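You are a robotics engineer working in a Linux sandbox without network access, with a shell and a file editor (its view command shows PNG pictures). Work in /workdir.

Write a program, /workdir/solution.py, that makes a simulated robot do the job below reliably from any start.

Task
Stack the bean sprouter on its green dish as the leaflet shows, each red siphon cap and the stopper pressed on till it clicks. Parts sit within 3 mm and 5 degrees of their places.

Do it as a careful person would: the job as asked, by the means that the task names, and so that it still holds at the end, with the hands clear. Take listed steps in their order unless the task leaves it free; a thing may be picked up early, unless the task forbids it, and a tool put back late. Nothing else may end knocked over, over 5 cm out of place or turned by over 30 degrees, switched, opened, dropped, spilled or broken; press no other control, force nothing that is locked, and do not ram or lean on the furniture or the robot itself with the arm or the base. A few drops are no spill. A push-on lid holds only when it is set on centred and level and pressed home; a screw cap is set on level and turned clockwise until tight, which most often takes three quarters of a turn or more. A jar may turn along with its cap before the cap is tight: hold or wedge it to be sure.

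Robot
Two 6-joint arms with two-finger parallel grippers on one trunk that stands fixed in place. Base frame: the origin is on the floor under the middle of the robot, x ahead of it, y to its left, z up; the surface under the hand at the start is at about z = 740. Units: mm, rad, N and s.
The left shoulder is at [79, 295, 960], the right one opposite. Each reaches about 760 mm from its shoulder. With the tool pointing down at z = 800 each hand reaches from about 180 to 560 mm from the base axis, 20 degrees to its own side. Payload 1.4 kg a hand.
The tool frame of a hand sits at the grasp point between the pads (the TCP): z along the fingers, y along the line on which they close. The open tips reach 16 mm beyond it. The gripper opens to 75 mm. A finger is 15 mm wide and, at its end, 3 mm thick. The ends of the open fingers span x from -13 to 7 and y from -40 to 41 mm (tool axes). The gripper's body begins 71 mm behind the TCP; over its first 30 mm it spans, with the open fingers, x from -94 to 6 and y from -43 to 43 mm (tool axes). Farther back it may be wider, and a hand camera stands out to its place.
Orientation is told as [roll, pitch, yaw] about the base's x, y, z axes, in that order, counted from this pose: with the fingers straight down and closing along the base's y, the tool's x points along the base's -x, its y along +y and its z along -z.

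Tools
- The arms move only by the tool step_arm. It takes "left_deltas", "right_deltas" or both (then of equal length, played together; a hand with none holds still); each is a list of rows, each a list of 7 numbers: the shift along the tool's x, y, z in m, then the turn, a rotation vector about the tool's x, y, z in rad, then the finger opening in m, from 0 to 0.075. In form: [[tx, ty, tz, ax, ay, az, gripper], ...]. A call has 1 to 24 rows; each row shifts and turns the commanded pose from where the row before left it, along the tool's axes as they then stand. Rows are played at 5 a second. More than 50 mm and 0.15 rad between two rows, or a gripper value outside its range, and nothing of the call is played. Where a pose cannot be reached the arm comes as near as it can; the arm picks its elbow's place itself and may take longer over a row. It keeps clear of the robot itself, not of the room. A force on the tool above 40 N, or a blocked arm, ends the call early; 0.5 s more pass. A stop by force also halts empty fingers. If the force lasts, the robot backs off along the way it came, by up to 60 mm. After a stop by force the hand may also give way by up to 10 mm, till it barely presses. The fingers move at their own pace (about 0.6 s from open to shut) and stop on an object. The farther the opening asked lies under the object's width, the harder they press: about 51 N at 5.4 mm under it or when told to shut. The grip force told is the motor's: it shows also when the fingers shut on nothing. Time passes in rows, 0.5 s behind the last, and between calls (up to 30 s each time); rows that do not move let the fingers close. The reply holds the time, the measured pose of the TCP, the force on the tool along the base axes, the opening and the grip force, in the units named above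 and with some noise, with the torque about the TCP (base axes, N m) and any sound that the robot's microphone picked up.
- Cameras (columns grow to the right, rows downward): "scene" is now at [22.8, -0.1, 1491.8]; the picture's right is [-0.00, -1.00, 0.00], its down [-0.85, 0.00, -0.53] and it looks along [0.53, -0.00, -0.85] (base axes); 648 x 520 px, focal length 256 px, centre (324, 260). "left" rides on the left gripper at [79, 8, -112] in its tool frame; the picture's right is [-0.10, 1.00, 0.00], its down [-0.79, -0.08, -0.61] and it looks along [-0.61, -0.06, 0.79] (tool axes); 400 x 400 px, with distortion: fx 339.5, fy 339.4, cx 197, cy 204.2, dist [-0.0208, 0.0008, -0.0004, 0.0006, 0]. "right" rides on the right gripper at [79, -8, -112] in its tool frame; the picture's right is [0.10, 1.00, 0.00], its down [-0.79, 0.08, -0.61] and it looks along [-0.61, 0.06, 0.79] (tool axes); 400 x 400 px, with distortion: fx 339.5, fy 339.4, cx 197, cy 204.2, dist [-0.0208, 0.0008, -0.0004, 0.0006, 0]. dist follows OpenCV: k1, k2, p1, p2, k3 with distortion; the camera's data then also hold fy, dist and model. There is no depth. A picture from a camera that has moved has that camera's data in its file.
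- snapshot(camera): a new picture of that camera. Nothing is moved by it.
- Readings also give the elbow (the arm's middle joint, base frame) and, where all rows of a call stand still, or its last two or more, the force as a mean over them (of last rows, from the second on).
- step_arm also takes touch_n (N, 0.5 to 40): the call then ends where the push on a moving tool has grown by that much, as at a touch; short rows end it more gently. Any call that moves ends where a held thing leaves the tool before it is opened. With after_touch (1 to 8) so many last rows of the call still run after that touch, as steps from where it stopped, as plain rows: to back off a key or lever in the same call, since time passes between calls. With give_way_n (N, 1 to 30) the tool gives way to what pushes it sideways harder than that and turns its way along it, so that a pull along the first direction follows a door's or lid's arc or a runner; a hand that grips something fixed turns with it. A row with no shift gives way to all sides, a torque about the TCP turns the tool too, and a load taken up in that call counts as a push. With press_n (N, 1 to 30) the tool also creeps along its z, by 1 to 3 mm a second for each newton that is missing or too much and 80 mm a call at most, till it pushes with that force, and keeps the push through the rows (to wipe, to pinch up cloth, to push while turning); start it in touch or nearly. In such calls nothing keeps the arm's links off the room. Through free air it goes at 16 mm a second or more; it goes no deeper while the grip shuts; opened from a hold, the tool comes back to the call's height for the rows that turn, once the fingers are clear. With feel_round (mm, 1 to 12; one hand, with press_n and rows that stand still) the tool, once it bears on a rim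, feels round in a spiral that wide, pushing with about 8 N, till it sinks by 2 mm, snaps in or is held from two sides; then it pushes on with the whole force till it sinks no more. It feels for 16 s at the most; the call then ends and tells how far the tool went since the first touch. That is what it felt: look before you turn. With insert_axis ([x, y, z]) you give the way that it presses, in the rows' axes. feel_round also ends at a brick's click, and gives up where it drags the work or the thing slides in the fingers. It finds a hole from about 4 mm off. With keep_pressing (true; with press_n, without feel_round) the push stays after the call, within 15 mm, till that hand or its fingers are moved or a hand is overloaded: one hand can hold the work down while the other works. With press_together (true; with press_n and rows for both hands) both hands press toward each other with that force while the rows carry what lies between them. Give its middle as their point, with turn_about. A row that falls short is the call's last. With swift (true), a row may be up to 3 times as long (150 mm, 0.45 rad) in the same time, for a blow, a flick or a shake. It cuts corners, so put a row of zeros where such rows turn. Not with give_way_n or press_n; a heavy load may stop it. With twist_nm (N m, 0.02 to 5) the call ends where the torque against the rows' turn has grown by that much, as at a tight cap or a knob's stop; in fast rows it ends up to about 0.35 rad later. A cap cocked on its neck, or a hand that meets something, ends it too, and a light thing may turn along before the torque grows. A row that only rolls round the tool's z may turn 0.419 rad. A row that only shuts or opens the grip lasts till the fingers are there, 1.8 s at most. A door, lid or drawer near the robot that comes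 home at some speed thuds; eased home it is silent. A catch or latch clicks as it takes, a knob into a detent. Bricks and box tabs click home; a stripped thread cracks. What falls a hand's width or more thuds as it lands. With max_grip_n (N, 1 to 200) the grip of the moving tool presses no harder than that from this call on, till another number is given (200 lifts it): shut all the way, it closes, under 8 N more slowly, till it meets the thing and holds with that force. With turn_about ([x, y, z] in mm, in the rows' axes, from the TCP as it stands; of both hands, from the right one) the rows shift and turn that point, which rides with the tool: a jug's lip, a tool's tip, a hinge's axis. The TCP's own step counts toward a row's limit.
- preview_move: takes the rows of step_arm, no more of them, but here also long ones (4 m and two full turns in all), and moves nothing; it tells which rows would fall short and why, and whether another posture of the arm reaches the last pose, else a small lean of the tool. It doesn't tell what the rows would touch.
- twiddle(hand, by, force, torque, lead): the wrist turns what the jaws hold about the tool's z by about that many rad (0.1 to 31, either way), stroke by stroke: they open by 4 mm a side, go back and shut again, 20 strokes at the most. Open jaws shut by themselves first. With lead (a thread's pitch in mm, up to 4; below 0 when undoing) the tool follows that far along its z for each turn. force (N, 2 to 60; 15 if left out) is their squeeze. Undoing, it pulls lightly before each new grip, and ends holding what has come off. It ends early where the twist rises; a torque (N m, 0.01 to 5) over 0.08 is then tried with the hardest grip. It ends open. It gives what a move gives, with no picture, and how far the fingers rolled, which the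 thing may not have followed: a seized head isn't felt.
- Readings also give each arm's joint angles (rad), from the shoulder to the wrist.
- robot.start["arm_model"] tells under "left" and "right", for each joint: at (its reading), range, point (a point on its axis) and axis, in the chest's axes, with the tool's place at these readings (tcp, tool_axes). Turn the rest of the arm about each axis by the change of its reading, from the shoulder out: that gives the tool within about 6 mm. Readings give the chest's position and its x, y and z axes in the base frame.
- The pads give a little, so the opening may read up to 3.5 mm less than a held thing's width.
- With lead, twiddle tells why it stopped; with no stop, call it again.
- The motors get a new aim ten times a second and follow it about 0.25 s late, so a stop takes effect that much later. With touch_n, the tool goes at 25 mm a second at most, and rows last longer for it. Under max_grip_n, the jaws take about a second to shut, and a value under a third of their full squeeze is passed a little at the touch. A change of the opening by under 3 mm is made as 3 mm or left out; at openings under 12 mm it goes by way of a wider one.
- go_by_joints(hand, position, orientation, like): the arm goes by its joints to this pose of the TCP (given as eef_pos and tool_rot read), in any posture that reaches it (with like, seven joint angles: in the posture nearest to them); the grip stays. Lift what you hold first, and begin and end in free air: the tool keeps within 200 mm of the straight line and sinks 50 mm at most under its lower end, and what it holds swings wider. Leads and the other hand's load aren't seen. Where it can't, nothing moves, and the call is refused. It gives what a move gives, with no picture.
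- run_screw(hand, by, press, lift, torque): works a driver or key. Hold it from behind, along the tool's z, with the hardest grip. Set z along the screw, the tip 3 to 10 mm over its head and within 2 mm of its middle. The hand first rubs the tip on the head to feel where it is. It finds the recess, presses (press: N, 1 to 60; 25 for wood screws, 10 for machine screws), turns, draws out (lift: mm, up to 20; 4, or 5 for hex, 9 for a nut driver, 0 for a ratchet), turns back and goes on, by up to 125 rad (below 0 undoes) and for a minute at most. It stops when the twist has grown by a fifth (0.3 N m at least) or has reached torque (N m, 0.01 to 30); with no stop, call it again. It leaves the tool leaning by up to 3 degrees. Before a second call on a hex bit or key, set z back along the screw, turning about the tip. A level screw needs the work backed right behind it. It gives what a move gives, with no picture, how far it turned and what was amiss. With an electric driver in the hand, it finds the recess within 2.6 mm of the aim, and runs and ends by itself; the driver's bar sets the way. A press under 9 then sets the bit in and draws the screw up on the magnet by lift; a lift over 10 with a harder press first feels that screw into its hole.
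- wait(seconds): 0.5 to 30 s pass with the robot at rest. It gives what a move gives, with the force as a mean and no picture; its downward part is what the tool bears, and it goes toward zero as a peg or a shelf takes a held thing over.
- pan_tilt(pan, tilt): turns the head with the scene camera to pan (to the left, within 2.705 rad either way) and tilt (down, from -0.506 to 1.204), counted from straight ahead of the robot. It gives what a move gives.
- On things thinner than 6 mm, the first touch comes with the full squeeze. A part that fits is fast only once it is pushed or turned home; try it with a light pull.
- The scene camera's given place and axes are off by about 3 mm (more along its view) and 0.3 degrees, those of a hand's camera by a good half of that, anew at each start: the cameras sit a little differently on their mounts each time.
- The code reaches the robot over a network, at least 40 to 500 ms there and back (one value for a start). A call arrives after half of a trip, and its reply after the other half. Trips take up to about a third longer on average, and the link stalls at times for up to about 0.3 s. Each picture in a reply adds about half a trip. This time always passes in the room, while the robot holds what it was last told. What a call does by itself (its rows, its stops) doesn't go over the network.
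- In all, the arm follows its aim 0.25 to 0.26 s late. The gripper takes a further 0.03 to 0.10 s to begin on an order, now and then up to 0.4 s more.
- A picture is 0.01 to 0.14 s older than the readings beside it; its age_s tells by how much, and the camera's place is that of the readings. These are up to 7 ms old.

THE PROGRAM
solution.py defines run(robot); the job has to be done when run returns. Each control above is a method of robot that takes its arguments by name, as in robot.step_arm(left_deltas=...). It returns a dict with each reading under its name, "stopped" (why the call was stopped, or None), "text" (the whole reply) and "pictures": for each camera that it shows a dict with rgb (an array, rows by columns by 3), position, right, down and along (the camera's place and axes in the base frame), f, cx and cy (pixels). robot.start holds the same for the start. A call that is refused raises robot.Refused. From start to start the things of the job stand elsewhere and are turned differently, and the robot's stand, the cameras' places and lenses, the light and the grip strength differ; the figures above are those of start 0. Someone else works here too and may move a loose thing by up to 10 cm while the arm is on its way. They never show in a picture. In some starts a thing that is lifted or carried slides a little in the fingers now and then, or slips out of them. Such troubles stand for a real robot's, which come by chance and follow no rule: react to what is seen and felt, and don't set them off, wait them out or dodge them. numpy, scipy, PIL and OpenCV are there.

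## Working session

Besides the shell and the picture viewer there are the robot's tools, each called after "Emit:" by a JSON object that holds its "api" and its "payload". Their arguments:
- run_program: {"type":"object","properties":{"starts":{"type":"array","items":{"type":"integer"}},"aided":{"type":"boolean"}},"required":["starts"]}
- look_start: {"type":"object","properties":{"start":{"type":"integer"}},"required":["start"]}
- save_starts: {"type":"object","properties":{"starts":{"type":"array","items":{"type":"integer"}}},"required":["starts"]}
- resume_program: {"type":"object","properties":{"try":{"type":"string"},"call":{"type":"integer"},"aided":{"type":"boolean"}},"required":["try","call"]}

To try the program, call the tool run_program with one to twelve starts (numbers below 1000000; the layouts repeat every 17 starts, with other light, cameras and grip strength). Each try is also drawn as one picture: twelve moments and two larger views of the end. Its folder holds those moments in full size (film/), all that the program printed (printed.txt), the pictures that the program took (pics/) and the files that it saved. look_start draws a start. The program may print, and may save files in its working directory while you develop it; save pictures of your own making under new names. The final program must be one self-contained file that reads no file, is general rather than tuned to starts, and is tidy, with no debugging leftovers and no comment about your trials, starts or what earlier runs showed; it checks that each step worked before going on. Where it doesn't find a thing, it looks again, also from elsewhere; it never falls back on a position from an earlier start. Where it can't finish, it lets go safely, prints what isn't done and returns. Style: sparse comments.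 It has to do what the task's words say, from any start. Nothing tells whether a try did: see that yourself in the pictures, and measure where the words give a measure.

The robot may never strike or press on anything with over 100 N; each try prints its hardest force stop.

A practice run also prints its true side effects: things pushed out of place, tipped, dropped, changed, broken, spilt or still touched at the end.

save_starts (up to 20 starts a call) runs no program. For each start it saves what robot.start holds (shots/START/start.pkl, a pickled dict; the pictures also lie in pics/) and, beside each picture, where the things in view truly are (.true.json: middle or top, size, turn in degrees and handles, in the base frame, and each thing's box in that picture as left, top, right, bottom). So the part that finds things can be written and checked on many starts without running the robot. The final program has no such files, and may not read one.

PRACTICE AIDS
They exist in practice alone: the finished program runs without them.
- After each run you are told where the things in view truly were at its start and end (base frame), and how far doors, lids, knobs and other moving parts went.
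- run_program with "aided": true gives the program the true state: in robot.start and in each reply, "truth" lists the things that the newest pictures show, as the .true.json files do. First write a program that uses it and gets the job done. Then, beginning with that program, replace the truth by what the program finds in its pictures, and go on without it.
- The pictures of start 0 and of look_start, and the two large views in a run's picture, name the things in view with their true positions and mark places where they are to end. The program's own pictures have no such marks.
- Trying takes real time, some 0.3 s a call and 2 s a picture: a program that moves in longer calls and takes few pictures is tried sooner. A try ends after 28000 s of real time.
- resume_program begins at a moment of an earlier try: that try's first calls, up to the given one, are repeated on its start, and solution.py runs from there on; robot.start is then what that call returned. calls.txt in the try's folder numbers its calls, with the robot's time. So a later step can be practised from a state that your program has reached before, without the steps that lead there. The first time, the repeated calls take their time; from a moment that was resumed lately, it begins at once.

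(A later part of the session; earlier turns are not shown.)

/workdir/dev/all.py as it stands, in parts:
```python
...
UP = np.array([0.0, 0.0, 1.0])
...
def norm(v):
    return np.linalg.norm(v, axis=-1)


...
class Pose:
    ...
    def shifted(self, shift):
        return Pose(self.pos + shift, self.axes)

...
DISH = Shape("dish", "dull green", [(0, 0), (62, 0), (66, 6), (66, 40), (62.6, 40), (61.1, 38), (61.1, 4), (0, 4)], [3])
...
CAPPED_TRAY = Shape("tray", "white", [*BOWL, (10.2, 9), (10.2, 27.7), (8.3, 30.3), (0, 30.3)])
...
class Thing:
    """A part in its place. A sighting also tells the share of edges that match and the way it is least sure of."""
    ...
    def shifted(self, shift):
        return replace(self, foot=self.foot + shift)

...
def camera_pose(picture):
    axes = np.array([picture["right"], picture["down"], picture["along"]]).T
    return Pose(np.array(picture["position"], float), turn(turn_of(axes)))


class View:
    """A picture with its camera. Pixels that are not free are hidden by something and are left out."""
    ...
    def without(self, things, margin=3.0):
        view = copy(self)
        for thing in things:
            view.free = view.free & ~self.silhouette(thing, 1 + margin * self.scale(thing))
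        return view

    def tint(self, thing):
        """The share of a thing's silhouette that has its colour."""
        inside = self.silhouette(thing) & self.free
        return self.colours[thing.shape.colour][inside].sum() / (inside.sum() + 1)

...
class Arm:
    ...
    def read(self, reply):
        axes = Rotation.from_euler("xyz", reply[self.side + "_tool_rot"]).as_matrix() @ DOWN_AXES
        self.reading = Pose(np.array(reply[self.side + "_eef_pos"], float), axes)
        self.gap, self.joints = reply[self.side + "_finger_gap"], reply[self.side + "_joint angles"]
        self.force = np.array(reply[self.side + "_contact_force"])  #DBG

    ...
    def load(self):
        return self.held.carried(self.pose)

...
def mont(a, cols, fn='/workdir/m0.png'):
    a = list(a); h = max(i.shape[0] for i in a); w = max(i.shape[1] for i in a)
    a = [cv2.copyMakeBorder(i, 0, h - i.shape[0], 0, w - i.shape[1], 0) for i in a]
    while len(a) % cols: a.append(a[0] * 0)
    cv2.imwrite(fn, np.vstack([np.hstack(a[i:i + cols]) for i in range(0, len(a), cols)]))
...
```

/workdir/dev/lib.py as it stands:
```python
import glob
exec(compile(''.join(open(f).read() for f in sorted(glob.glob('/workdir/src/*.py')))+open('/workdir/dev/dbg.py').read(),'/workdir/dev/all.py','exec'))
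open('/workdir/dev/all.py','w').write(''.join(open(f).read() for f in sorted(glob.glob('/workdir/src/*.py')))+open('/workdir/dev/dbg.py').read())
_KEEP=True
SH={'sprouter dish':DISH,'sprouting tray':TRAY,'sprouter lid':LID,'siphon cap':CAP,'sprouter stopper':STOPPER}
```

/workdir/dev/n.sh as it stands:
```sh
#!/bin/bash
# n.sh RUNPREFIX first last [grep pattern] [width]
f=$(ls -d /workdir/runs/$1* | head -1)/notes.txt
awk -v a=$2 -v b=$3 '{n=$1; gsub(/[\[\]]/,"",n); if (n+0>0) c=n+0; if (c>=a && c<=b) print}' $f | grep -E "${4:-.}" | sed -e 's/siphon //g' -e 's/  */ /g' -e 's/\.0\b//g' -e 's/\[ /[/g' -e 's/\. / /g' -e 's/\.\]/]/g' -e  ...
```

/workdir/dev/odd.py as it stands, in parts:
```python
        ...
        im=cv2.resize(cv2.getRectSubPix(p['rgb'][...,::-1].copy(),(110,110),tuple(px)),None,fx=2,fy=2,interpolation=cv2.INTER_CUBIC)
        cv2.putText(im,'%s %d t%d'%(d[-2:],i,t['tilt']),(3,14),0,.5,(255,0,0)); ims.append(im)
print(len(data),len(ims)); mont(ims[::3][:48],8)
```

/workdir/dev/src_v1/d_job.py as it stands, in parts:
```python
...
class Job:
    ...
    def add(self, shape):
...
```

Emit:
{"api": "run_program", "payload": {"starts": [94,95,96,97,98,99], "aided": true}}

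```text
start 94: the program ran to its end; ended at 1016 s after 563 calls; force stops 0; side effects: none; picture: runs/025_start94/film.png
truly, at the start (base frame, mm): sprouter dish middle [489.0, 106.0, 760.0], turned -76.0 degrees; sprouting tray middle [323.0, 291.0, 762.0], turned 85.0 degrees; sprouting tray middle [553.0, 305.0, 762.0], turned 72.0 degrees; sprouting tray middle [546.0, -150.0, 762.0], turned 92.0 degrees; sprouter lid middle [354.0, -188.0, 753.0], turned -68.0 degrees; siphon cap middle [486.0, -4.0, 751.0], turned -173.0 degrees; siphon cap middle [412.0, -44.0, 751.0], turned 140.0 degrees; siphon cap middle [356.0, -23.0, 751.0], turned -114.0 degrees; sprouter stopper middle [276.0, -68.0, 752.0], turned 7.0 degrees; squeezer strainer middle [340.0, -350.0, 754.0], turned -90.0 degrees; squeezer cover middle [530.0, -360.0, 777.0], turned -90.0 degrees; lemon cone middle [310.0, -460.0, 765.0], turned -90.0 degrees; squeezer jug middle [430.0, -470.0, 774.0], turned -90.0 degrees
truly, at the end (base frame, mm): sprouter dish middle [469.0, 8.0, 760.0], turned -77.0 degrees; sprouting tray middle [468.0, 9.0, 795.0], turned 67.0 degrees; sprouting tray middle [468.0, 9.0, 832.0], turned 46.0 degrees; sprouting tray middle [469.0, 9.0, 869.0], turned 101.0 degrees; sprouter lid middle [468.0, 10.0, 897.0], turned -48.0 degrees; sprouter stopper middle [468.0, 10.0, 912.0], turned -11.0 degrees; lemon cone middle [310.0, -460.0, 765.0], turned -90.0 degrees; lime cone middle [310.0, -550.0, 757.0], turned -90.0 degrees; squeezer strainer middle [340.0, -350.0, 754.0], turned -90.0 degrees; squeezer jug middle [430.0, -470.0, 774.0], turned -90.0 degrees; squeezer cover middle [530.0, -360.0, 777.0], turned -90.0 degrees
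[73] test drop; [134] test drop; [382] the lid is not where it was; [399] test drop; [404] LOOK AROUND ['lid']

start 95: the program ran to its end; ended at 1535 s after 681 calls; force stops 0; side effects: none; picture: runs/025_start95/film.png
truly, at the start (base frame, mm): sprouter dish middle [606.0, 71.0, 760.0], turned 157.0 degrees; sprouting tray middle [407.0, 368.0, 762.0], turned 171.0 degrees; sprouting tray middle [644.0, 333.0, 762.0], turned 136.0 degrees; sprouting tray middle [651.0, -122.0, 762.0], turned -107.0 degrees; sprouter lid middle [438.0, -135.0, 753.0], turned 82.0 degrees; siphon cap middle [522.0, 428.0, 751.0], turned -168.0 degrees; siphon cap middle [468.0, 108.0, 751.0], turned -65.0 degrees; siphon cap middle [424.0, 109.0, 751.0], turned 37.0 degrees; sprouter stopper middle [378.0, 19.0, 752.0], turned 142.0 degrees; squeezer strainer middle [440.0, -300.0, 754.0], turned -90.0 degrees; lemon cone middle [410.0, -410.0, 765.0], turned -90.0 degrees; squeezer cover middle [630.0, -310.0, 777.0], turned -90.0 degrees; squeezer jug middle [530.0, -420.0, 774.0], turned -90.0 degrees
truly, at the end (base frame, mm): sprouter dish middle [445.0, 29.0, 760.0], turned 122.0 degrees; sprouting tray middle [444.0, 30.0, 795.0], turned 136.0 degrees; sprouting tray middle [443.0, 30.0, 832.0], turned 86.0 degrees; sprouting tray middle [442.0, 31.0, 869.0], turned -81.0 degrees; sprouter lid middle [489.0, -41.0, 805.0], turned 47.0 degrees; siphon cap middle [442.0, 31.0, 866.0], turned 142.0 degrees; sprouter stopper middle [462.0, 269.0, 752.0], turned -180.0 degrees; lemon cone middle [410.0, -410.0, 765.0], turned -90.0 degrees; lime cone middle [410.0, -500.0, 757.0], turned -90.0 degrees; squeezer strainer middle [440.0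, -300.0, 754.0], turned -90.0 degrees; squeezer jug middle [530.0, -420.0, 774.0], turned -90.0 degrees
Not done: lid, stopper - no lid is in sight and in reach
[12] the dish is not where it was; [216] the grip on the tray failed; [235] test drop; [425] test drop; [430] LOOK AROUND ['lid']; [450] no lid is in sight and in reach; [451] LOOK AROUND ['lid']; [471] no lid is in sight and in reach; [472] LOOK AROUND ['lid']; [492] no lid is in sight and in reach; [493] LOOK AROUND ['lid']; [513] no lid is in sight and in reach; [514] LOOK AROUND ['lid']; [534]

start 96: the program ran to its end; ended at 1210 s after 482 calls; force stops 0; side effects: none; picture: runs/025_start96/film.png
truly, at the start (base frame, mm): sprouter dish middle [577.0, -44.0, 760.0], turned 87.0 degrees; sprouting tray middle [423.0, 158.0, 762.0], turned -65.0 degrees; sprouting tray middle [617.0, 203.0, 762.0], turned 96.0 degrees; sprouting tray middle [642.0, -232.0, 762.0], turned 8.0 degrees; sprouter lid middle [383.0, -271.0, 753.0], turned -155.0 degrees; siphon cap middle [393.0, -58.0, 751.0], turned 103.0 degrees; siphon cap middle [319.0, -41.0, 751.0], turned -16.0 degrees; siphon cap middle [400.0, 22.0, 751.0], turned 48.0 degrees; sprouter stopper middle [533.0, -227.0, 752.0], turned -67.0 degrees; lemon cone middle [360.0, -560.0, 765.0], turned -90.0 degrees; lime cone middle [360.0, -650.0, 757.0], turned -90.0 degrees; squeezer strainer middle [390.0, -450.0, 754.0], turned -90.0 degrees; squeezer jug middle [480.0, -570.0, 774.0], turned -90.0 degrees; squeezer cover middle [580.0, -460.0, 777.0], turned -90.0 degrees
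truly, at the end (base frame, mm): sprouter dish middle [463.0, -8.0, 760.0], turned 101.0 degrees; sprouting tray middle [462.0, -8.0, 795.0], turned -69.0 degrees; sprouting tray middle [462.0, -10.0, 832.0], turned 59.0 degrees; sprouting tray middle [476.0, -44.0, 876.0], turned 60.0 degrees; sprouter lid middle [383.0, -271.0, 753.0], turned -155.0 degrees; siphon cap middle [462.0, -10.0, 829.0], turned 117.0 degrees; siphon cap middle [411.0, -135.0, 751.0], turned 28.0 degrees; sprouter stopper middle [533.0, -227.0, 752.0], turned -67.0 degrees; lemon cone middle [360.0, -560.0, 765.0], turned -90.0 degrees; squeezer strainer middle [390.0, -450.0, 754.0], turned -90.0 degrees; lime cone middle [360.0, -650.0, 757.0], turned -90.0 degrees; squeezer jug middle [480.0, -570.0, 774.0], turned -90.0 degrees; squeezer cover middle [580.0, -460.0, 777.0], turned -90.0 degrees
Not done: tray, siphon cap, lid, stopper - the tray is not where it was
[74] test drop; [191] test drop; [291] test drop; [296] LOOK AROUND ['tray']; [304] the tray is not where it was; [307] LOOK AROUND ['tray']; [320] the tray is not where it was; [323] LOOK AROUND ['tray']; [336] the tray is not where it was; [339] LOOK AROUND ['tray']; [352] the tray is not where it was; [355] LOOK AROUND ['tray']; [368] the tray is not where it was; [371] LOOK AROUND ['tray']; [3

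start 97: the program ran to its end; ended at 948 s after 499 calls; force stops 0; side effects: none; picture: runs/025_start97/film.png
truly, at the start (base frame, mm): sprouter dish middle [625.0, 6.0, 760.0], turned -6.0 degrees; sprouting tray middle [455.0, 205.0, 762.0], turned -137.0 degrees; sprouting tray middle [670.0, 194.0, 762.0], turned 77.0 degrees; sprouting tray middle [662.0, -285.0, 762.0], turned -43.0 degrees; sprouter lid middle [462.0, -306.0, 753.0], turned -17.0 degrees; siphon cap middle [467.0, -192.0, 751.0], turned -169.0 degrees; siphon cap middle [403.0, -137.0, 751.0], turned 124.0 degrees; siphon cap middle [510.0, -117.0, 751.0], turned 154.0 degrees; sprouter stopper middle [469.0, 40.0, 752.0], turned 61.0 degrees; lemon cone middle [410.0, -560.0, 765.0], turned -90.0 degrees; squeezer strainer middle [440.0, -450.0, 754.0], turned -90.0 degrees; lime cone middle [410.0, -650.0, 757.0], turned -90.0 degrees; squeezer jug middle [530.0, -570.0, 774.0], turned -90.0 degrees; squeezer cover middle [630.0, -460.0, 777.0], turned -90.0 degrees
truly, at the end (base frame, mm): sprouter dish middle [470.0, -35.0, 760.0], turned 14.0 degrees; sprouting tray middle [469.0, -35.0, 795.0], turned -154.0 degrees; sprouting tray middle [470.0, -35.0, 869.0], turned 32.0 degrees; sprouting tray middle [470.0, -35.0, 832.0], turned 8.0 degrees; sprouter lid middle [471.0, -34.0, 897.0], turned 15.0 degrees; sprouter stopper middle [471.0, -34.0, 912.0], turned 53.0 degrees; lemon cone middle [410.0, -560.0, 765.0], turned -90.0 degrees; squeezer strainer middle [440.0, -450.0, 754.0], turned -90.0 degrees; lime cone middle [410.0, -650.0, 757.0], turned -90.0 degrees; squeezer jug middle [530.0, -570.0, 774.0], turned -90.0 degrees; squeezer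 cover middle [630.0, -460.0, 777.0], turned -90.0 degrees
[6] the dish is not where it was; [54] test drop; [333] test drop

start 98: the program ran to its end; ended at 1060 s after 422 calls; force stops 0; side effects: none; picture: runs/025_start98/film.png
truly, at the start (base frame, mm): sprouter dish middle [481.0, 45.0, 760.0], turned -91.0 degrees; sprouting tray middle [375.0, 243.0, 762.0], turned -87.0 degrees; sprouting tray middle [563.0, 257.0, 762.0], turned -71.0 degrees; sprouting tray middle [574.0, -180.0, 762.0], turned -177.0 degrees; sprouter lid middle [368.0, -157.0, 753.0], turned -161.0 degrees; siphon cap middle [268.0, 27.0, 751.0], turned 149.0 degrees; siphon cap middle [619.0, 96.0, 751.0], turned -31.0 degrees; siphon cap middle [316.0, 139.0, 751.0], turned 77.0 degrees; sprouter stopper middle [586.0, -18.0, 752.0], turned 117.0 degrees; squeezer strainer middle [340.0, -350.0, 754.0], turned -90.0 degrees; squeezer cover middle [530.0, -360.0, 777.0], turned -90.0 degrees; lemon cone middle [310.0, -460.0, 765.0], turned -90.0 degrees; squeezer jug middle [430.0, -470.0, 774.0], turned -90.0 degrees
truly, at the end (base frame, mm): sprouter dish middle [415.0, 2.0, 760.0], turned -91.0 degrees; sprouting tray middle [414.0, 1.0, 795.0], turned -93.0 degrees; sprouting tray middle [415.0, 0.0, 832.0], turned -91.0 degrees; sprouting tray middle [424.0, -43.0, 876.0], turned -161.0 degrees; sprouter lid middle [368.0, -157.0, 753.0], turned -161.0 degrees; siphon cap middle [415.0, 0.0, 829.0], turned 131.0 degrees; siphon cap middle [619.0, 96.0, 751.0], turned -31.0 degrees; sprouter stopper middle [437.0, 145.0, 752.0], turned 128.0 degrees; lemon cone middle [310.0, -460.0, 765.0], turned -90.0 degrees; lime cone middle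 [310.0, -550.0, 757.0], turned -90.0 degrees; squeezer jug middle [430.0, -470.0, 774.0], turned -90.0 degrees; squeezer strainer middle [340.0, -350.0, 754.0], turned -90.0 degrees; squeezer cover middle [530.0, -360.0, 777.0], turned -90.0 degrees
Not done: tray, siphon cap, lid, stopper - the tray is not where it was
[71] test drop; [76] LOOK AROUND ['tray']; [177] test drop; [276] test drop; [281] LOOK AROUND ['tray']; [294] the tray is not where it was; [297] LOOK AROUND ['tray']; [310] the tray is not where it was; [313] LOOK AROUND ['tray']; [321] the tray is not where it was; [324] LOOK AROUND ['tray']; [332] the tray is not where it was; [335] LOOK AROUND ['tray']; [343] the tray is not where it was; [34

start 99: the program ran to its end; ended at 1100 s after 537 calls; force stops 0; side effects: none; picture: runs/025_start99/film.png
truly, at the start (base frame, mm): sprouter dish middle [510.0, 20.0, 760.0], turned -90.0 degrees; sprouting tray middle [376.0, 226.0, 762.0], turned -88.0 degrees; sprouting tray middle [570.0, 205.0, 762.0], turned -90.0 degrees; sprouting tray middle [626.0, -164.0, 762.0], turned 111.0 degrees; sprouter lid middle [383.0, -254.0, 753.0], turned 174.0 degrees; siphon cap middle [588.0, 326.0, 751.0], turned -147.0 degrees; siphon cap middle [409.0, 66.0, 751.0], turned 120.0 degrees; siphon cap middle [665.0, 63.0, 751.0], turned -84.0 degrees; sprouter stopper middle [409.0, -63.0, 752.0], turned 47.0 degrees; squeezer strainer middle [390.0, -400.0, 754.0], turned -90.0 degrees; lemon cone middle [360.0, -510.0, 765.0], turned -90.0 degrees; squeezer cover middle [580.0, -410.0, 777.0], turned -90.0 degrees
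truly, at the end (base frame, mm): sprouter dish middle [446.0, -44.0, 760.0], turned -110.0 degrees; sprouting tray middle [445.0, -45.0, 795.0], turned -144.0 degrees; sprouting tray middle [444.0, -45.0, 832.0], turned -115.0 degrees; sprouting tray middle [445.0, -44.0, 869.0], turned 146.0 degrees; sprouter lid middle [446.0, -44.0, 897.0], turned -162.0 degrees; sprouter stopper middle [446.0, -44.0, 912.0], turned 49.0 degrees; lemon cone middle [360.0, -510.0, 765.0], turned -90.0 degrees; lime cone middle [360.0, -600.0, 757.0], turned -90.0 degrees; squeezer strainer middle [390.0, -400.0, 754.0], turned -90.0 degrees; squeezer jug middle [480.0, -520.0, 774.0], turned -90.0 degrees; squeezer cover middle [580.0, -410.0, 777.0], turned -90.0 degrees
[99] test drop; [107] the tray does not stand as expected; [214] test drop; [403] test drop; [420] the right arm stopped: the part has slipped out
```

```bash
cd /workdir && dev/n.sh 025_start96 286 325; echo; dev/n.sh 025_start98 274 325; echo; dev/n.sh 025_start95 423 452; dev/n.sh 025_start95 205 222
```

```text
[286] held tray [9 65.5 31.9] tilt[-24.5 -1] m0.96 moved 2.45 1.28 3.80
[289] sees left tray [472.3 -7.2 806.3] tilt[0.9 -0.3] m0.78 [1.1 -0.6 0] [6.1 2.9 1]
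[291] TEST DROP tray [471.1 -10.7 878.4] tilt[-0.4 -0] m0.96
[291] TROUBLE test drop
[296] stack 10 0.46 [-18.6 -1.2 0]
[296] stack 115 0.81 [45.2 -41.4 0]
[296] LOOK AROUND ['tray']
[299] on stack tray [487.6 -38.5 852.7] tilt[0.2 -0.9] m0.96
[301] survey dish [515.1 -50 740] m0.95 | lid [390.7 -273.5 740] m0.94 cap [418 -136 740] m0.91 stopper [546 -232 740] m0.98 tray [487.6 -38.5 852.7] tilt[0.2 -0.9] m0.96 151
[304] sees left None [1.1 -0.6 0] [0 0 0]
[304] TROUBLE the tray is not where it was
[307] stack 10 0.00 [-0.7 -7.1 0]
[307] stack 115 0.67 [-67.1 40.5 0]
[307] LOOK AROUND ['tray']
[310] on stack tray [482.1 -40.1 851.2] tilt[0.3 -1] m0.97
[312] survey dish [448 -9.4 740] m0.95 | lid [390.9 -273.4 740] m0.94 cap [420 -138 740] m0.91 stopper [546 -232 740] m0.99 tray [482.1 -40.1 851.2] tilt[0.3 -1] m0.97 150
[315] sees left tray [465.4 -10.9 808.1] tilt[0.6 -0.1] m0.67 [1.1 -0.6 0] [0 0 0]
[320] sees right None [0.7 1 0] [0 0 0]
[320] TROUBLE the tray is not where it was
[323] stack 10 0.61 [4 -1.1 0]
[323] LOOK AROUND ['tray']

[275] sees left tray [405.3 3.2 809.6] tilt[0.7 -1.6] m0.73 [3 2 0] [-4 6.9 0]
[276] TEST DROP tray [408.7 1.5 875.4] tilt[0.5 -0.1] m0.97
[276] TROUBLE test drop
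[281] stack 10 0.45 [-14.7 -2.1 0]
[281] stack 115 0.84 [45.7 -39.9 0]
[281] LOOK AROUND ['tray']
[284] on stack tray [422.3 -31.3 853.5] tilt[0.5 -1.2] m0.98
[286] survey dish [453.8 -38.2 740] m0.97 | lid [364.4 -159.2 740] m0.94 cap [614 96 740] m0.82 stopper [436 146 740] m0.98 tray [422.3 -31.3 853.5] tilt[0.5 -1.2] m0.98 142
[289] sees left tray [435 -60.9 819.7] tilt[1.6 2.3] m0.36 [3 2 0] [0 0 0]
[294] sees right None [-3.2 -0.6 0] [0 0 0]
[294] TROUBLE the tray is not where it was
[297] stack 10 0.00 [3.1 -10.7 0]
[297] stack 115 0.39 [-82.8 38.3 0]
[297] LOOK AROUND ['tray']
[300] on stack tray [445.4 -17.7 846.5] tilt[-1.2 -3.3] m0.98
[302] survey dish [453.8 -38.2 740] m0.97 | lid [364.4 -159.3 740] m0.94 cap [614 96 740] m0.82 stopper [436 146 740] m0.98 tray [445.4 -17.7 846.5] tilt[-1.2 -3.3] m0.98 143
[305] sees left tray [431.6 -61.7 820.9] tilt[1.1 2.5] m0.37 [5.7 2.2 0] [0 0 0]
[310] sees right None [-3.2 -0.6 0] [0 0 0]
[310] TROUBLE the tray is not where it was
[313] stack 10 0.79 [-6.1 -13.1 0]
[313] LOOK AROUND ['tray']
[316] on stack tray [450.4 -15.5 847.1] tilt[-2.7 -5.5] m0.96
[318] survey dish [447.7 -51.3 740] m0.97 | lid [364.4 -159.2 740] m0.94 cap [614 96 740] m0.82 stopper [436 146 740] m0.98 tray [450.4 -15.5 847.1] tilt[-2.7 -5.5] m0.96 142
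[321] sees left None [8.3 3 0] [0 0 0]
[321] TROUBLE the tray is not where it was
[324] stack 10 0.80 [0.1 0.3 0]
[324] LOOK AROUND ['tray']

[424] sees left tray [441.4 33.2 845.3] tilt[1 -0.1] m0.89 [0.8 0.5 -0.1] [-4.9 4.7 -3.8]
[425] TEST DROP lid [452.7 17.5 918] tilt[0 -0.3] m0.97
[425] TROUBLE test drop
[430] ODD lid [489, -41, 805] z713 t83
[430] stack 10 0.80 [-1 2.5 0]
[430] LOOK AROUND ['lid']
[433] on stack None
[443] on stack None
[450] survey dish [439.1 30.5 740] m0.98 | stopper [462 274 740] m0.98 147
[450] TROUBLE no lid is in sight and in reach
[451] ODD lid [489, -41, 805] z713 t83
[451] stack 10 0.80 [-1 2.4 0]
[451] LOOK AROUND ['lid']
[205] seen tray [643.3 340.1 740.2] tilt[0 -0.2] m0.92 tray 644 333 740 t0
[207] seen tray [643.4 341.3 740.2] tilt[-0.1 -0.2] m0.86 tray 644 333 740 t0
[213] at grasp [2 1.1 3.6] gap 28.50 lag [1.8 -1.1 -1.7]
[216] TROUBLE the grip on the tray failed
[218] stack 10 0.98 [1.4 1.7 0]
[218] survey dish [439.1 30.5 740] m0.98 | lid [434 -133 740] m0.95 tray [645.6 -119.6 740] m0.95 tray [639.6 334.7 740] m0.94 cap [516 428 740] m0.89 cap [456 212 740] m0.87 stopper [462 274 740] m0.98 151
[218] PICK tray [639.6 334.7 740] m0.94 left [10 30 0] 1.81
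[220] seen tray [643.8 336.6 740.5] tilt[0.3 0.1] m0.98 tray 644 333 740 t0
[222] seen tray [643.4 337.4 740.6] tilt[0.2 0.1] m0.94 tray 644 333 740 t0
```

```bash
cd /workdir && cat dev/replay.py && python3 dev/replay.py 025_start96 294 305 1 4
```

```text
"""replay.py RUN first last [scale cols]: redraws the fits of the pictures taken in calls first..last"""
from lib import *
import lib,pickle,sys
def replay(run_dir,last=10**9):
    start,LOG=pickle.load(open(run_dir+'/log.pkl','rb'))
    if 'TEST DROP' in open(run_dir+'/notes.txt').read(): exec(open('/workdir/dev/drop.py').read(),lib.__dict__)
    class End(BaseException): pass
    class Fake:
        class Refused(Exception): pass
        def __getattr__(s,name):
            def call(**kw):
                i=len(lib._LOG)
                if i>=min(len(LOG),last): raise End()
                if LOG[i][0]!=name: print('diverged at',i); raise End()
                lib._LOG.append(LOG[i]); r=LOG[i][2]
                if name=='snapshot' and r.get('truth'): lib._TRUTH[0]=r['truth']
                return r
            return call
    f=Fake(); f.start=start
    try: lib.run(f)
    except End: pass
    return LOG
if __name__=='__main__':
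    d=glob.glob('/workdir/runs/'+sys.argv[1]+'*')[0]; a,b=int(sys.argv[2]),int(sys.argv[3]); sc=float(sys.argv[4]) if len(sys.argv)>4 else 1
    replay(d,b)
    mont([dbg_draw(v,sc) for v in lib._VIEWS if a<=v[0]<=b],int(sys.argv[5]) if len(sys.argv)>5 else 4)
```

View /workdir/m0.png

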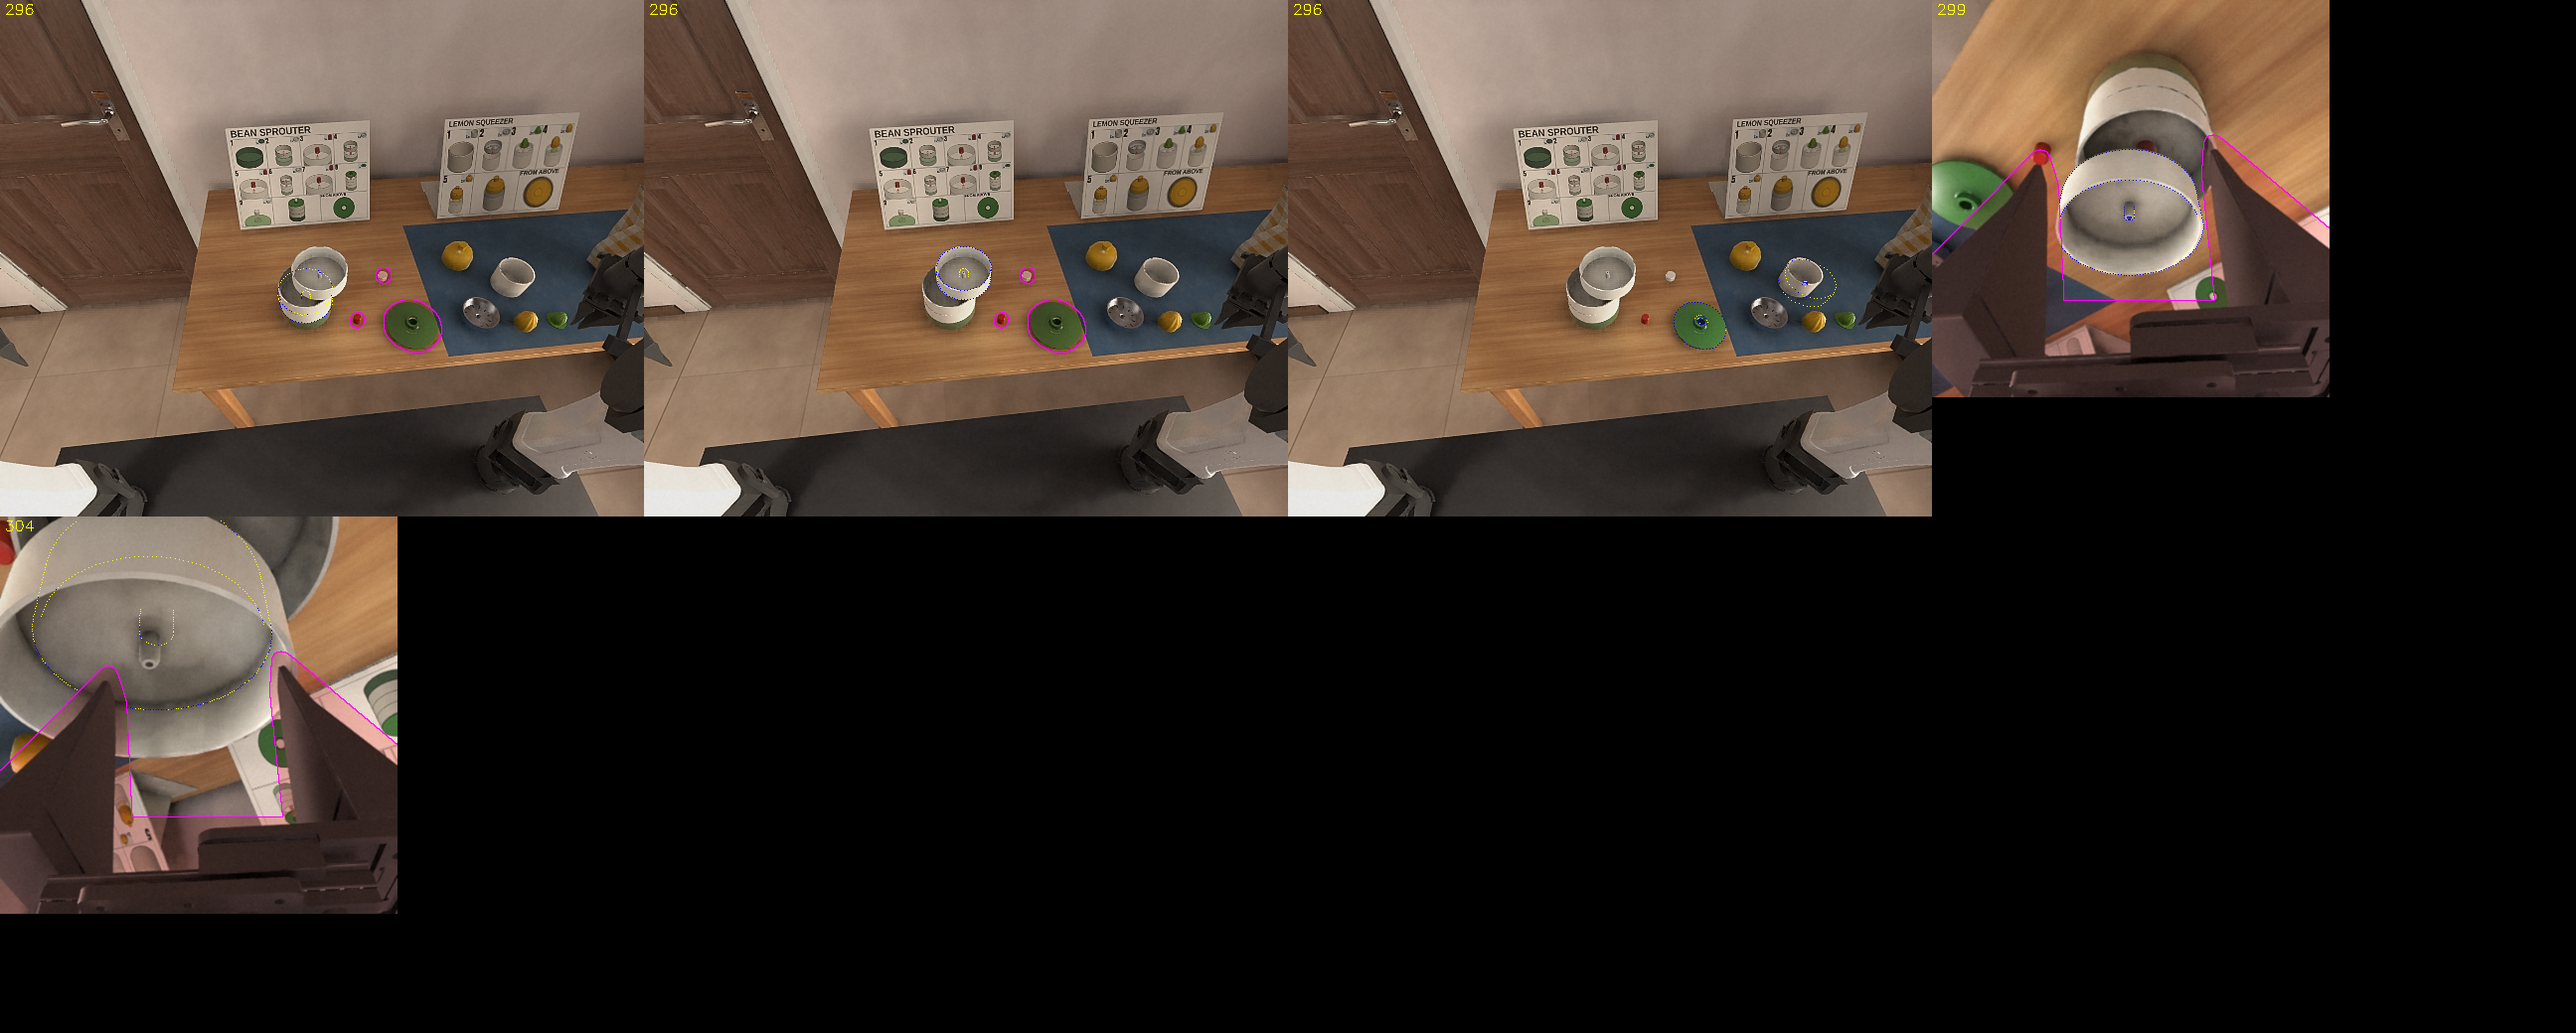

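```bash
cd /workdir && grep -H "stack 115" runs/01[89]*/notes.txt runs/02[0-4]*/notes.txt | sed -e 's/runs\///' -e 's/\/notes.txt//' | head -20; grep -h "  stack 10 " runs/01[89]*/notes.txt runs/02[04]*/notes.txt | awk '{print $4}' | sort | head -20 | tr '\n' ' '; echo; dev/n.sh 025_start99 400 440; cat dev/lib.py dev/ed.py
```

```text
0.53 0.53 0.55 0.56 0.58 0.59 0.59 0.60 0.67 0.67 0.68 0.69 0.69 0.70 0.72 0.72 0.72 0.72 0.72 0.73 
[402] sees left tray [448.3 -31.9 840.9] tilt[0.3 -0.8] m0.70 [1.8 1.6 -0] [5.8 19.6 -5.6]
[403] TEST DROP lid [405.7 -211.4 816.4] tilt[1.4 0.5] m0.94
[403] TROUBLE test drop
[407] stack 10 0.82 [-1 -3.1 0]
[407] survey dish [446.6 -34.7 740] m0.95 | lid [398.9 -226.7 740] m0.95 stopper [470 -172 740] m0.98 161
[407] PICK lid [398.9 -226.7 740] m0.95 right [0 15 0] 0.35
[409] seen lid [397.3 -225.4 738.3] tilt[1.1 0.4] m0.88 lid 396 -234 740 t0
[411] seen lid [397.7 -225.7 738.8] tilt[1.2 0.4] m0.89 lid 396 -234 740 t0
[417] at grasp [-0.3 0.3 -0.4] gap 31.20 lag [1.4 -2.5 2.5]
[419] held lid [5.2 -1.4 33.2] tilt[-14.8 0.3] m0.94 moved 1.13 0.26 31.20
[420] !! ['stopped in row 5 (right hand): the held thing left the tool; the commanded pose is now the measured one'] t=888.5
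[420] TROUBLE the right arm stopped: the part has slipped out
[423] stack 10 0.81 [-1 -3.1 0]
[423] survey dish [446.6 -34.7 740] m0.95 | lid [407.2 -225.6 740] m0.94 stopper [472 -172 740] m0.98 161
[423] PICK lid [407.2 -225.6 740] m0.94 right [0 15 0] 0.36
[425] seen lid [406.3 -224.1 738.7] tilt[1.1 0.3] m0.93 lid 405 -233 740 t0
[427] seen lid [406.7 -224.4 738.9] tilt[1.1 0.4] m0.91 lid 405 -233 740 t0
[432] at grasp [-0.5 -0.9 -0.1] gap 30.80 lag [0.9 0.1 1.5]
[434] held lid [5.2 -1.3 33.9] tilt[-15 0.1] m0.94 moved 1.99 0.09 30.80
[438] sees left tray [448.2 -31.7 840.9] tilt[0.3 -0.8] m0.68 [1.8 1.6 -0] [5.8 19.6 -5.6]
[440] held lid [5.2 -1.3 34.1] tilt[-14.9 0.1] m0.97 moved 0.16 0.10 30.80
import glob
exec(compile(''.join(open(f).read() for f in sorted(glob.glob('/workdir/src/*.py')))+open('/workdir/dev/dbg.py').read(),'/workdir/dev/all.py','exec'))
open('/workdir/dev/all.py','w').write(''.join(open(f).read() for f in sorted(glob.glob('/workdir/src/*.py')))+open('/workdir/dev/dbg.py').read())
_KEEP=True
SH={'sprouter dish':DISH,'sprouting tray':TRAY,'sprouter lid':LID,'siphon cap':CAP,'sprouter stopper':STOPPER}
A,B,C,D=['/workdir/src/'+x for x in('a_geo.py','b_vis.py','c_arm.py','d_job.py')]
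def sub(f,a,b):
    s=open(f).read(); assert s.count(a)==1,(f,a,s.count(a)); open(f,'w').write(s.replace(a,b))
def cut(f,a,b,new):
    s=open(f).read(); i=s.index(a); j=s.index(b,i); open(f,'w').write(s[:i]+new+s[j:])
```

```bash
cd /workdir/dev && cat > t20.py <<'E'
from lib import *
import lib,pickle,re
lib._KEEP=False
np.set_printoptions(precision=2,suppress=True)
for d in sorted(glob.glob('/workdir/runs/024*')+glob.glob('/workdir/runs/025_start9[68]')):
    start,LOG=pickle.load(open(d+'/log.pkl','rb'))
    N=open(d+'/notes.txt').read()
    out=[]
    done=set()
    for m in re.finditer(r'\[(\d+)\]   stack 10 .*\n(?:.*\n){0,3}?.*survey dish \[([^\]]*)\]',N):
        i=int(m[1]); foot=np.array(m[2].split(),float); r=LOG[i-1][2]; p=r['pictures']['scene']
        if not out: foot0=foot
        foot=foot0
        n=sum(t['name']=='sprouting tray' and np.hypot(*(np.array(t['centre'])-foot)[:2])<20 for t in r['truth'])
        if n in done and '025' not in d or len(out)>6: continue
        done.add(n)
        st=[Thing(DISH,foot)]+[Thing(CAPPED_TRAY,foot+UP*(33.2+37.2*k)) for k in range(n)]
        v=View(p,camera_pose(p))
        def green(shift):
            dish,*rest=[t.shifted(np.array(shift)) for t in st]
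            return v.without(rest,0).tint(dish)
        out.append('%d:'%n+str(np.array([green(s) for s in ([0,0,0],[20,0,0],[-20,0,0],[0,30,0])])))
    print(d[-7:],*out)
E
python3 t20.py
```

```text
start85 1:[0. 0. 0. 0.] 2:[0. 0. 0. 0.] 3:[0. 0. 0. 0.]
start86 1:[0.11 0.   0.   0.07] 2:[0.1  0.   0.   0.06] 3:[0.11 0.   0.   0.06]
start87 1:[0.04 0.   0.   0.05] 2:[0.04 0.   0.   0.05] 3:[0.06 0.   0.   0.06]
start88 1:[0.28 0.04 0.   0.22] 2:[0.3  0.04 0.   0.23] 3:[0.3  0.04 0.   0.23]
start89 1:[0. 0. 0. 0.] 2:[0.01 0.   0.   0.01] 3:[0.02 0.   0.   0.01]
start90 1:[0.29 0.06 0.   0.2 ] 2:[0.28 0.06 0.   0.19] 3:[0.31 0.05 0.   0.19]
start91 1:[0.04 0.   0.   0.06] 2:[0.04 0.   0.   0.05] 3:[0.04 0.   0.   0.04]
start92 1:[0.08 0.   0.   0.05] 2:[0.07 0.   0.   0.04] 3:[0.08 0.   0.   0.05]
start93 1:[0. 0. 0. 0.] 2:[0. 0. 0. 0.] 3:[0. 0. 0. 0.]
start96 1:[0.23 0.01 0.   0.1 ] 1:[0.23 0.01 0.   0.1 ] 1:[0.23 0.01 0.   0.1 ] 2:[0.23 0.01 0.   0.1 ] 2:[0.22 0.01 0.   0.09] 2:[0.23 0.01 0.   0.1 ] 2:[0.22 0.01 0.   0.09]
start98 1:[0.06 0.   0.   0.09] 1:[0.06 0.   0.   0.05] 1:[0.06 0.   0.   0.05] 2:[0.06 0.   0.   0.04] 2:[0.06 0.   0.   0.05] 2:[0.06 0.   0.   0.1 ] 2:[0.07 0.   0.   0.11]
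```

```bash
cd /workdir/dev && cat > t21.py <<'E'
from lib import *
import lib,pickle,collections
data=pickle.load(open('odd.pkl','rb'))
print([d[4] for d in data if d[4]['tilt']>30][0])
print(collections.Counter((d[0],d[4]['name'],round(d[4]['tilt']/10)*10,tuple(d[4]['centre'])) for d in data if d[4]['tilt']>30))
ims=[];seen=collections.Counter()
for d,i,side,p,t,op,px in data:
    k=(d,tuple(t['centre']),side,int(norm(np.array(t['centre'])-p['position'])/40))
    if t['tilt']>30 and seen[k]<1:
        seen[k]+=1
        im=cv2.resize(cv2.getRectSubPix(p['rgb'][...,::-1].copy(),(90,90),tuple(px)),None,fx=2,fy=2,interpolation=cv2.INTER_CUBIC)
        cv2.putText(im,'%s %d t%d'%(d[2]+d[-2:],i,t['tilt']),(3,14),0,.5,(255,0,0)); ims.append(im)
print(len(ims)); mont(ims[:60],10)
E
python3 t21.py
```

```text
{'name': 'siphon cap', 'centre': [557.0, 25.0, 750.0], 'size': [22.0, 21.0, 23.0], 'yaw': 18.0, 'tilt': 91, 'foot_top_z': [736.0, 764.0]}
Counter({('023_start70', 'siphon cap', 180, (394.0, 25.0, 751.0)): 24, ('023_start74', 'siphon cap', 180, (394.0, -18.0, 751.0)): 18, ('023_start70', 'sprouter stopper', 90, (337.0, 43.0, 753.0)): 12, ('023_start81', 'siphon cap', 90, (347.0, -3.0, 750.0)): 12, ('023_start70', 'siphon cap', 90, (396.0, 29.0, 750.0)): 11, ('023_start74', 'siphon cap', 90, (394.0, -17.0, 750.0)): 11, ('023_start74', 'sprouter stopper', 90, (379.0, 42.0, 753.0)): 11, ('023_start70', 'sprouter stopper', 180, (338.0, 43.0, 752.0)): 10, ('023_start81', 'siphon cap', 180, (342.0, 5.0, 751.0)): 10, ('023_start74', 'sprouter stopper', 180, (379.0, 46.0, 752.0)): 9, ('021_start69', 'siphon cap', 90, (557.0, 25.0, 750.0)): 6, ('021_start69', 'siphon cap', 90, (481.0, 68.0, 827.0)): 4, ('021_start70', 'sprouter stopper', 180, (423.0, 167.0, 752.0)): 3, ('021_start70',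 'sprouter stopper', 180, (453.0, 164.0, 752.0)): 2, ('021_start70', 'sprouter stopper', 180, (425.0, 166.0, 752.0)): 2, ('021_start70', 'sprouter stopper', 180, (422.0, 168.0, 752.0)): 2, ('021_start70', 'sprouter stopper', 180, (430.0, 165.0, 752.0)): 2, ('021_start70', 'sprouter stopper', 180, (421.0, 167.0, 752.0)): 2, ('021_start70', 'sprouter stopper', 180, (418.0, 169.0, 752.0)): 2, ('021_start70', 'sprouter stopper', 180, (428.0, 165.0, 752.0)): 2, ('021_start70', 'sprouter stopper', 180, (431.0, 163.0, 752.0)): 2, ('021_start70', 'sprouter stopper', 180, (427.0, 166.0, 752.0)): 2, ('021_start70', 'sprouter stopper', 180, (428.0, 166.0, 752.0)): 2, ('021_start70', 'sprouter stopper', 180, (415.0, 3.0, 941.0)): 1, ('021_start70', 'sprouter stopper', 180, (415.0, 3.0, 939.0)): 1, ('021_start70', 'sprouter stopper', 180, (414.0, 4.0, 941.0)): 1, ('021_start70', 'sprouter stopper', 180, (414.0, 4.0, 937.0)): 1, ('021_start70', 'sprouter stopper', 180, (414.0, 3.0, 937.0)): 1, ('021_start70', 'sprouter stopper', 180, (414.0, 3.0, 941.0)): 1, ('021_start70', 'sprouter stopper', 180, (413.0, 4.0, 936.0)): 1, ('021_start70', 'sprouter stopper', 180, (413.0, 4.0, 937.0)): 1, ('021_start70', 'sprouter stopper', 180, (413.0, 3.0, 939.0)): 1, ('021_start70', 'sprouter stopper', 180, (413.0, 3.0, 942.0)): 1, ('021_start70', 'sprouter stopper', 180, (413.0, 3.0, 938.0)): 1, ('021_start70', 'sprouter stopper', 180, (413.0, 3.0, 940.0)): 1, ('021_start70', 'sprouter stopper', 180, (413.0, 4.0, 941.0)): 1, ('021_start70', 'sprouter stopper', 180, (414.0, 3.0, 940.0)): 1, ('021_start70', 'sprouter stopper', 180, (414.0, 2.0, 941.0)): 1, ('021_start70', 'sprouter stopper', 180, (413.0, 2.0, 939.0)): 1, ('021_start70', 'sprouter stopper', 180, (413.0, 1.0, 941.0)): 1, ('021_start70',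 'sprouter stopper', 180, (412.0, 3.0, 937.0)): 1, ('021_start70', 'sprouter stopper', 180, (413.0, 3.0, 937.0)): 1})
89
```

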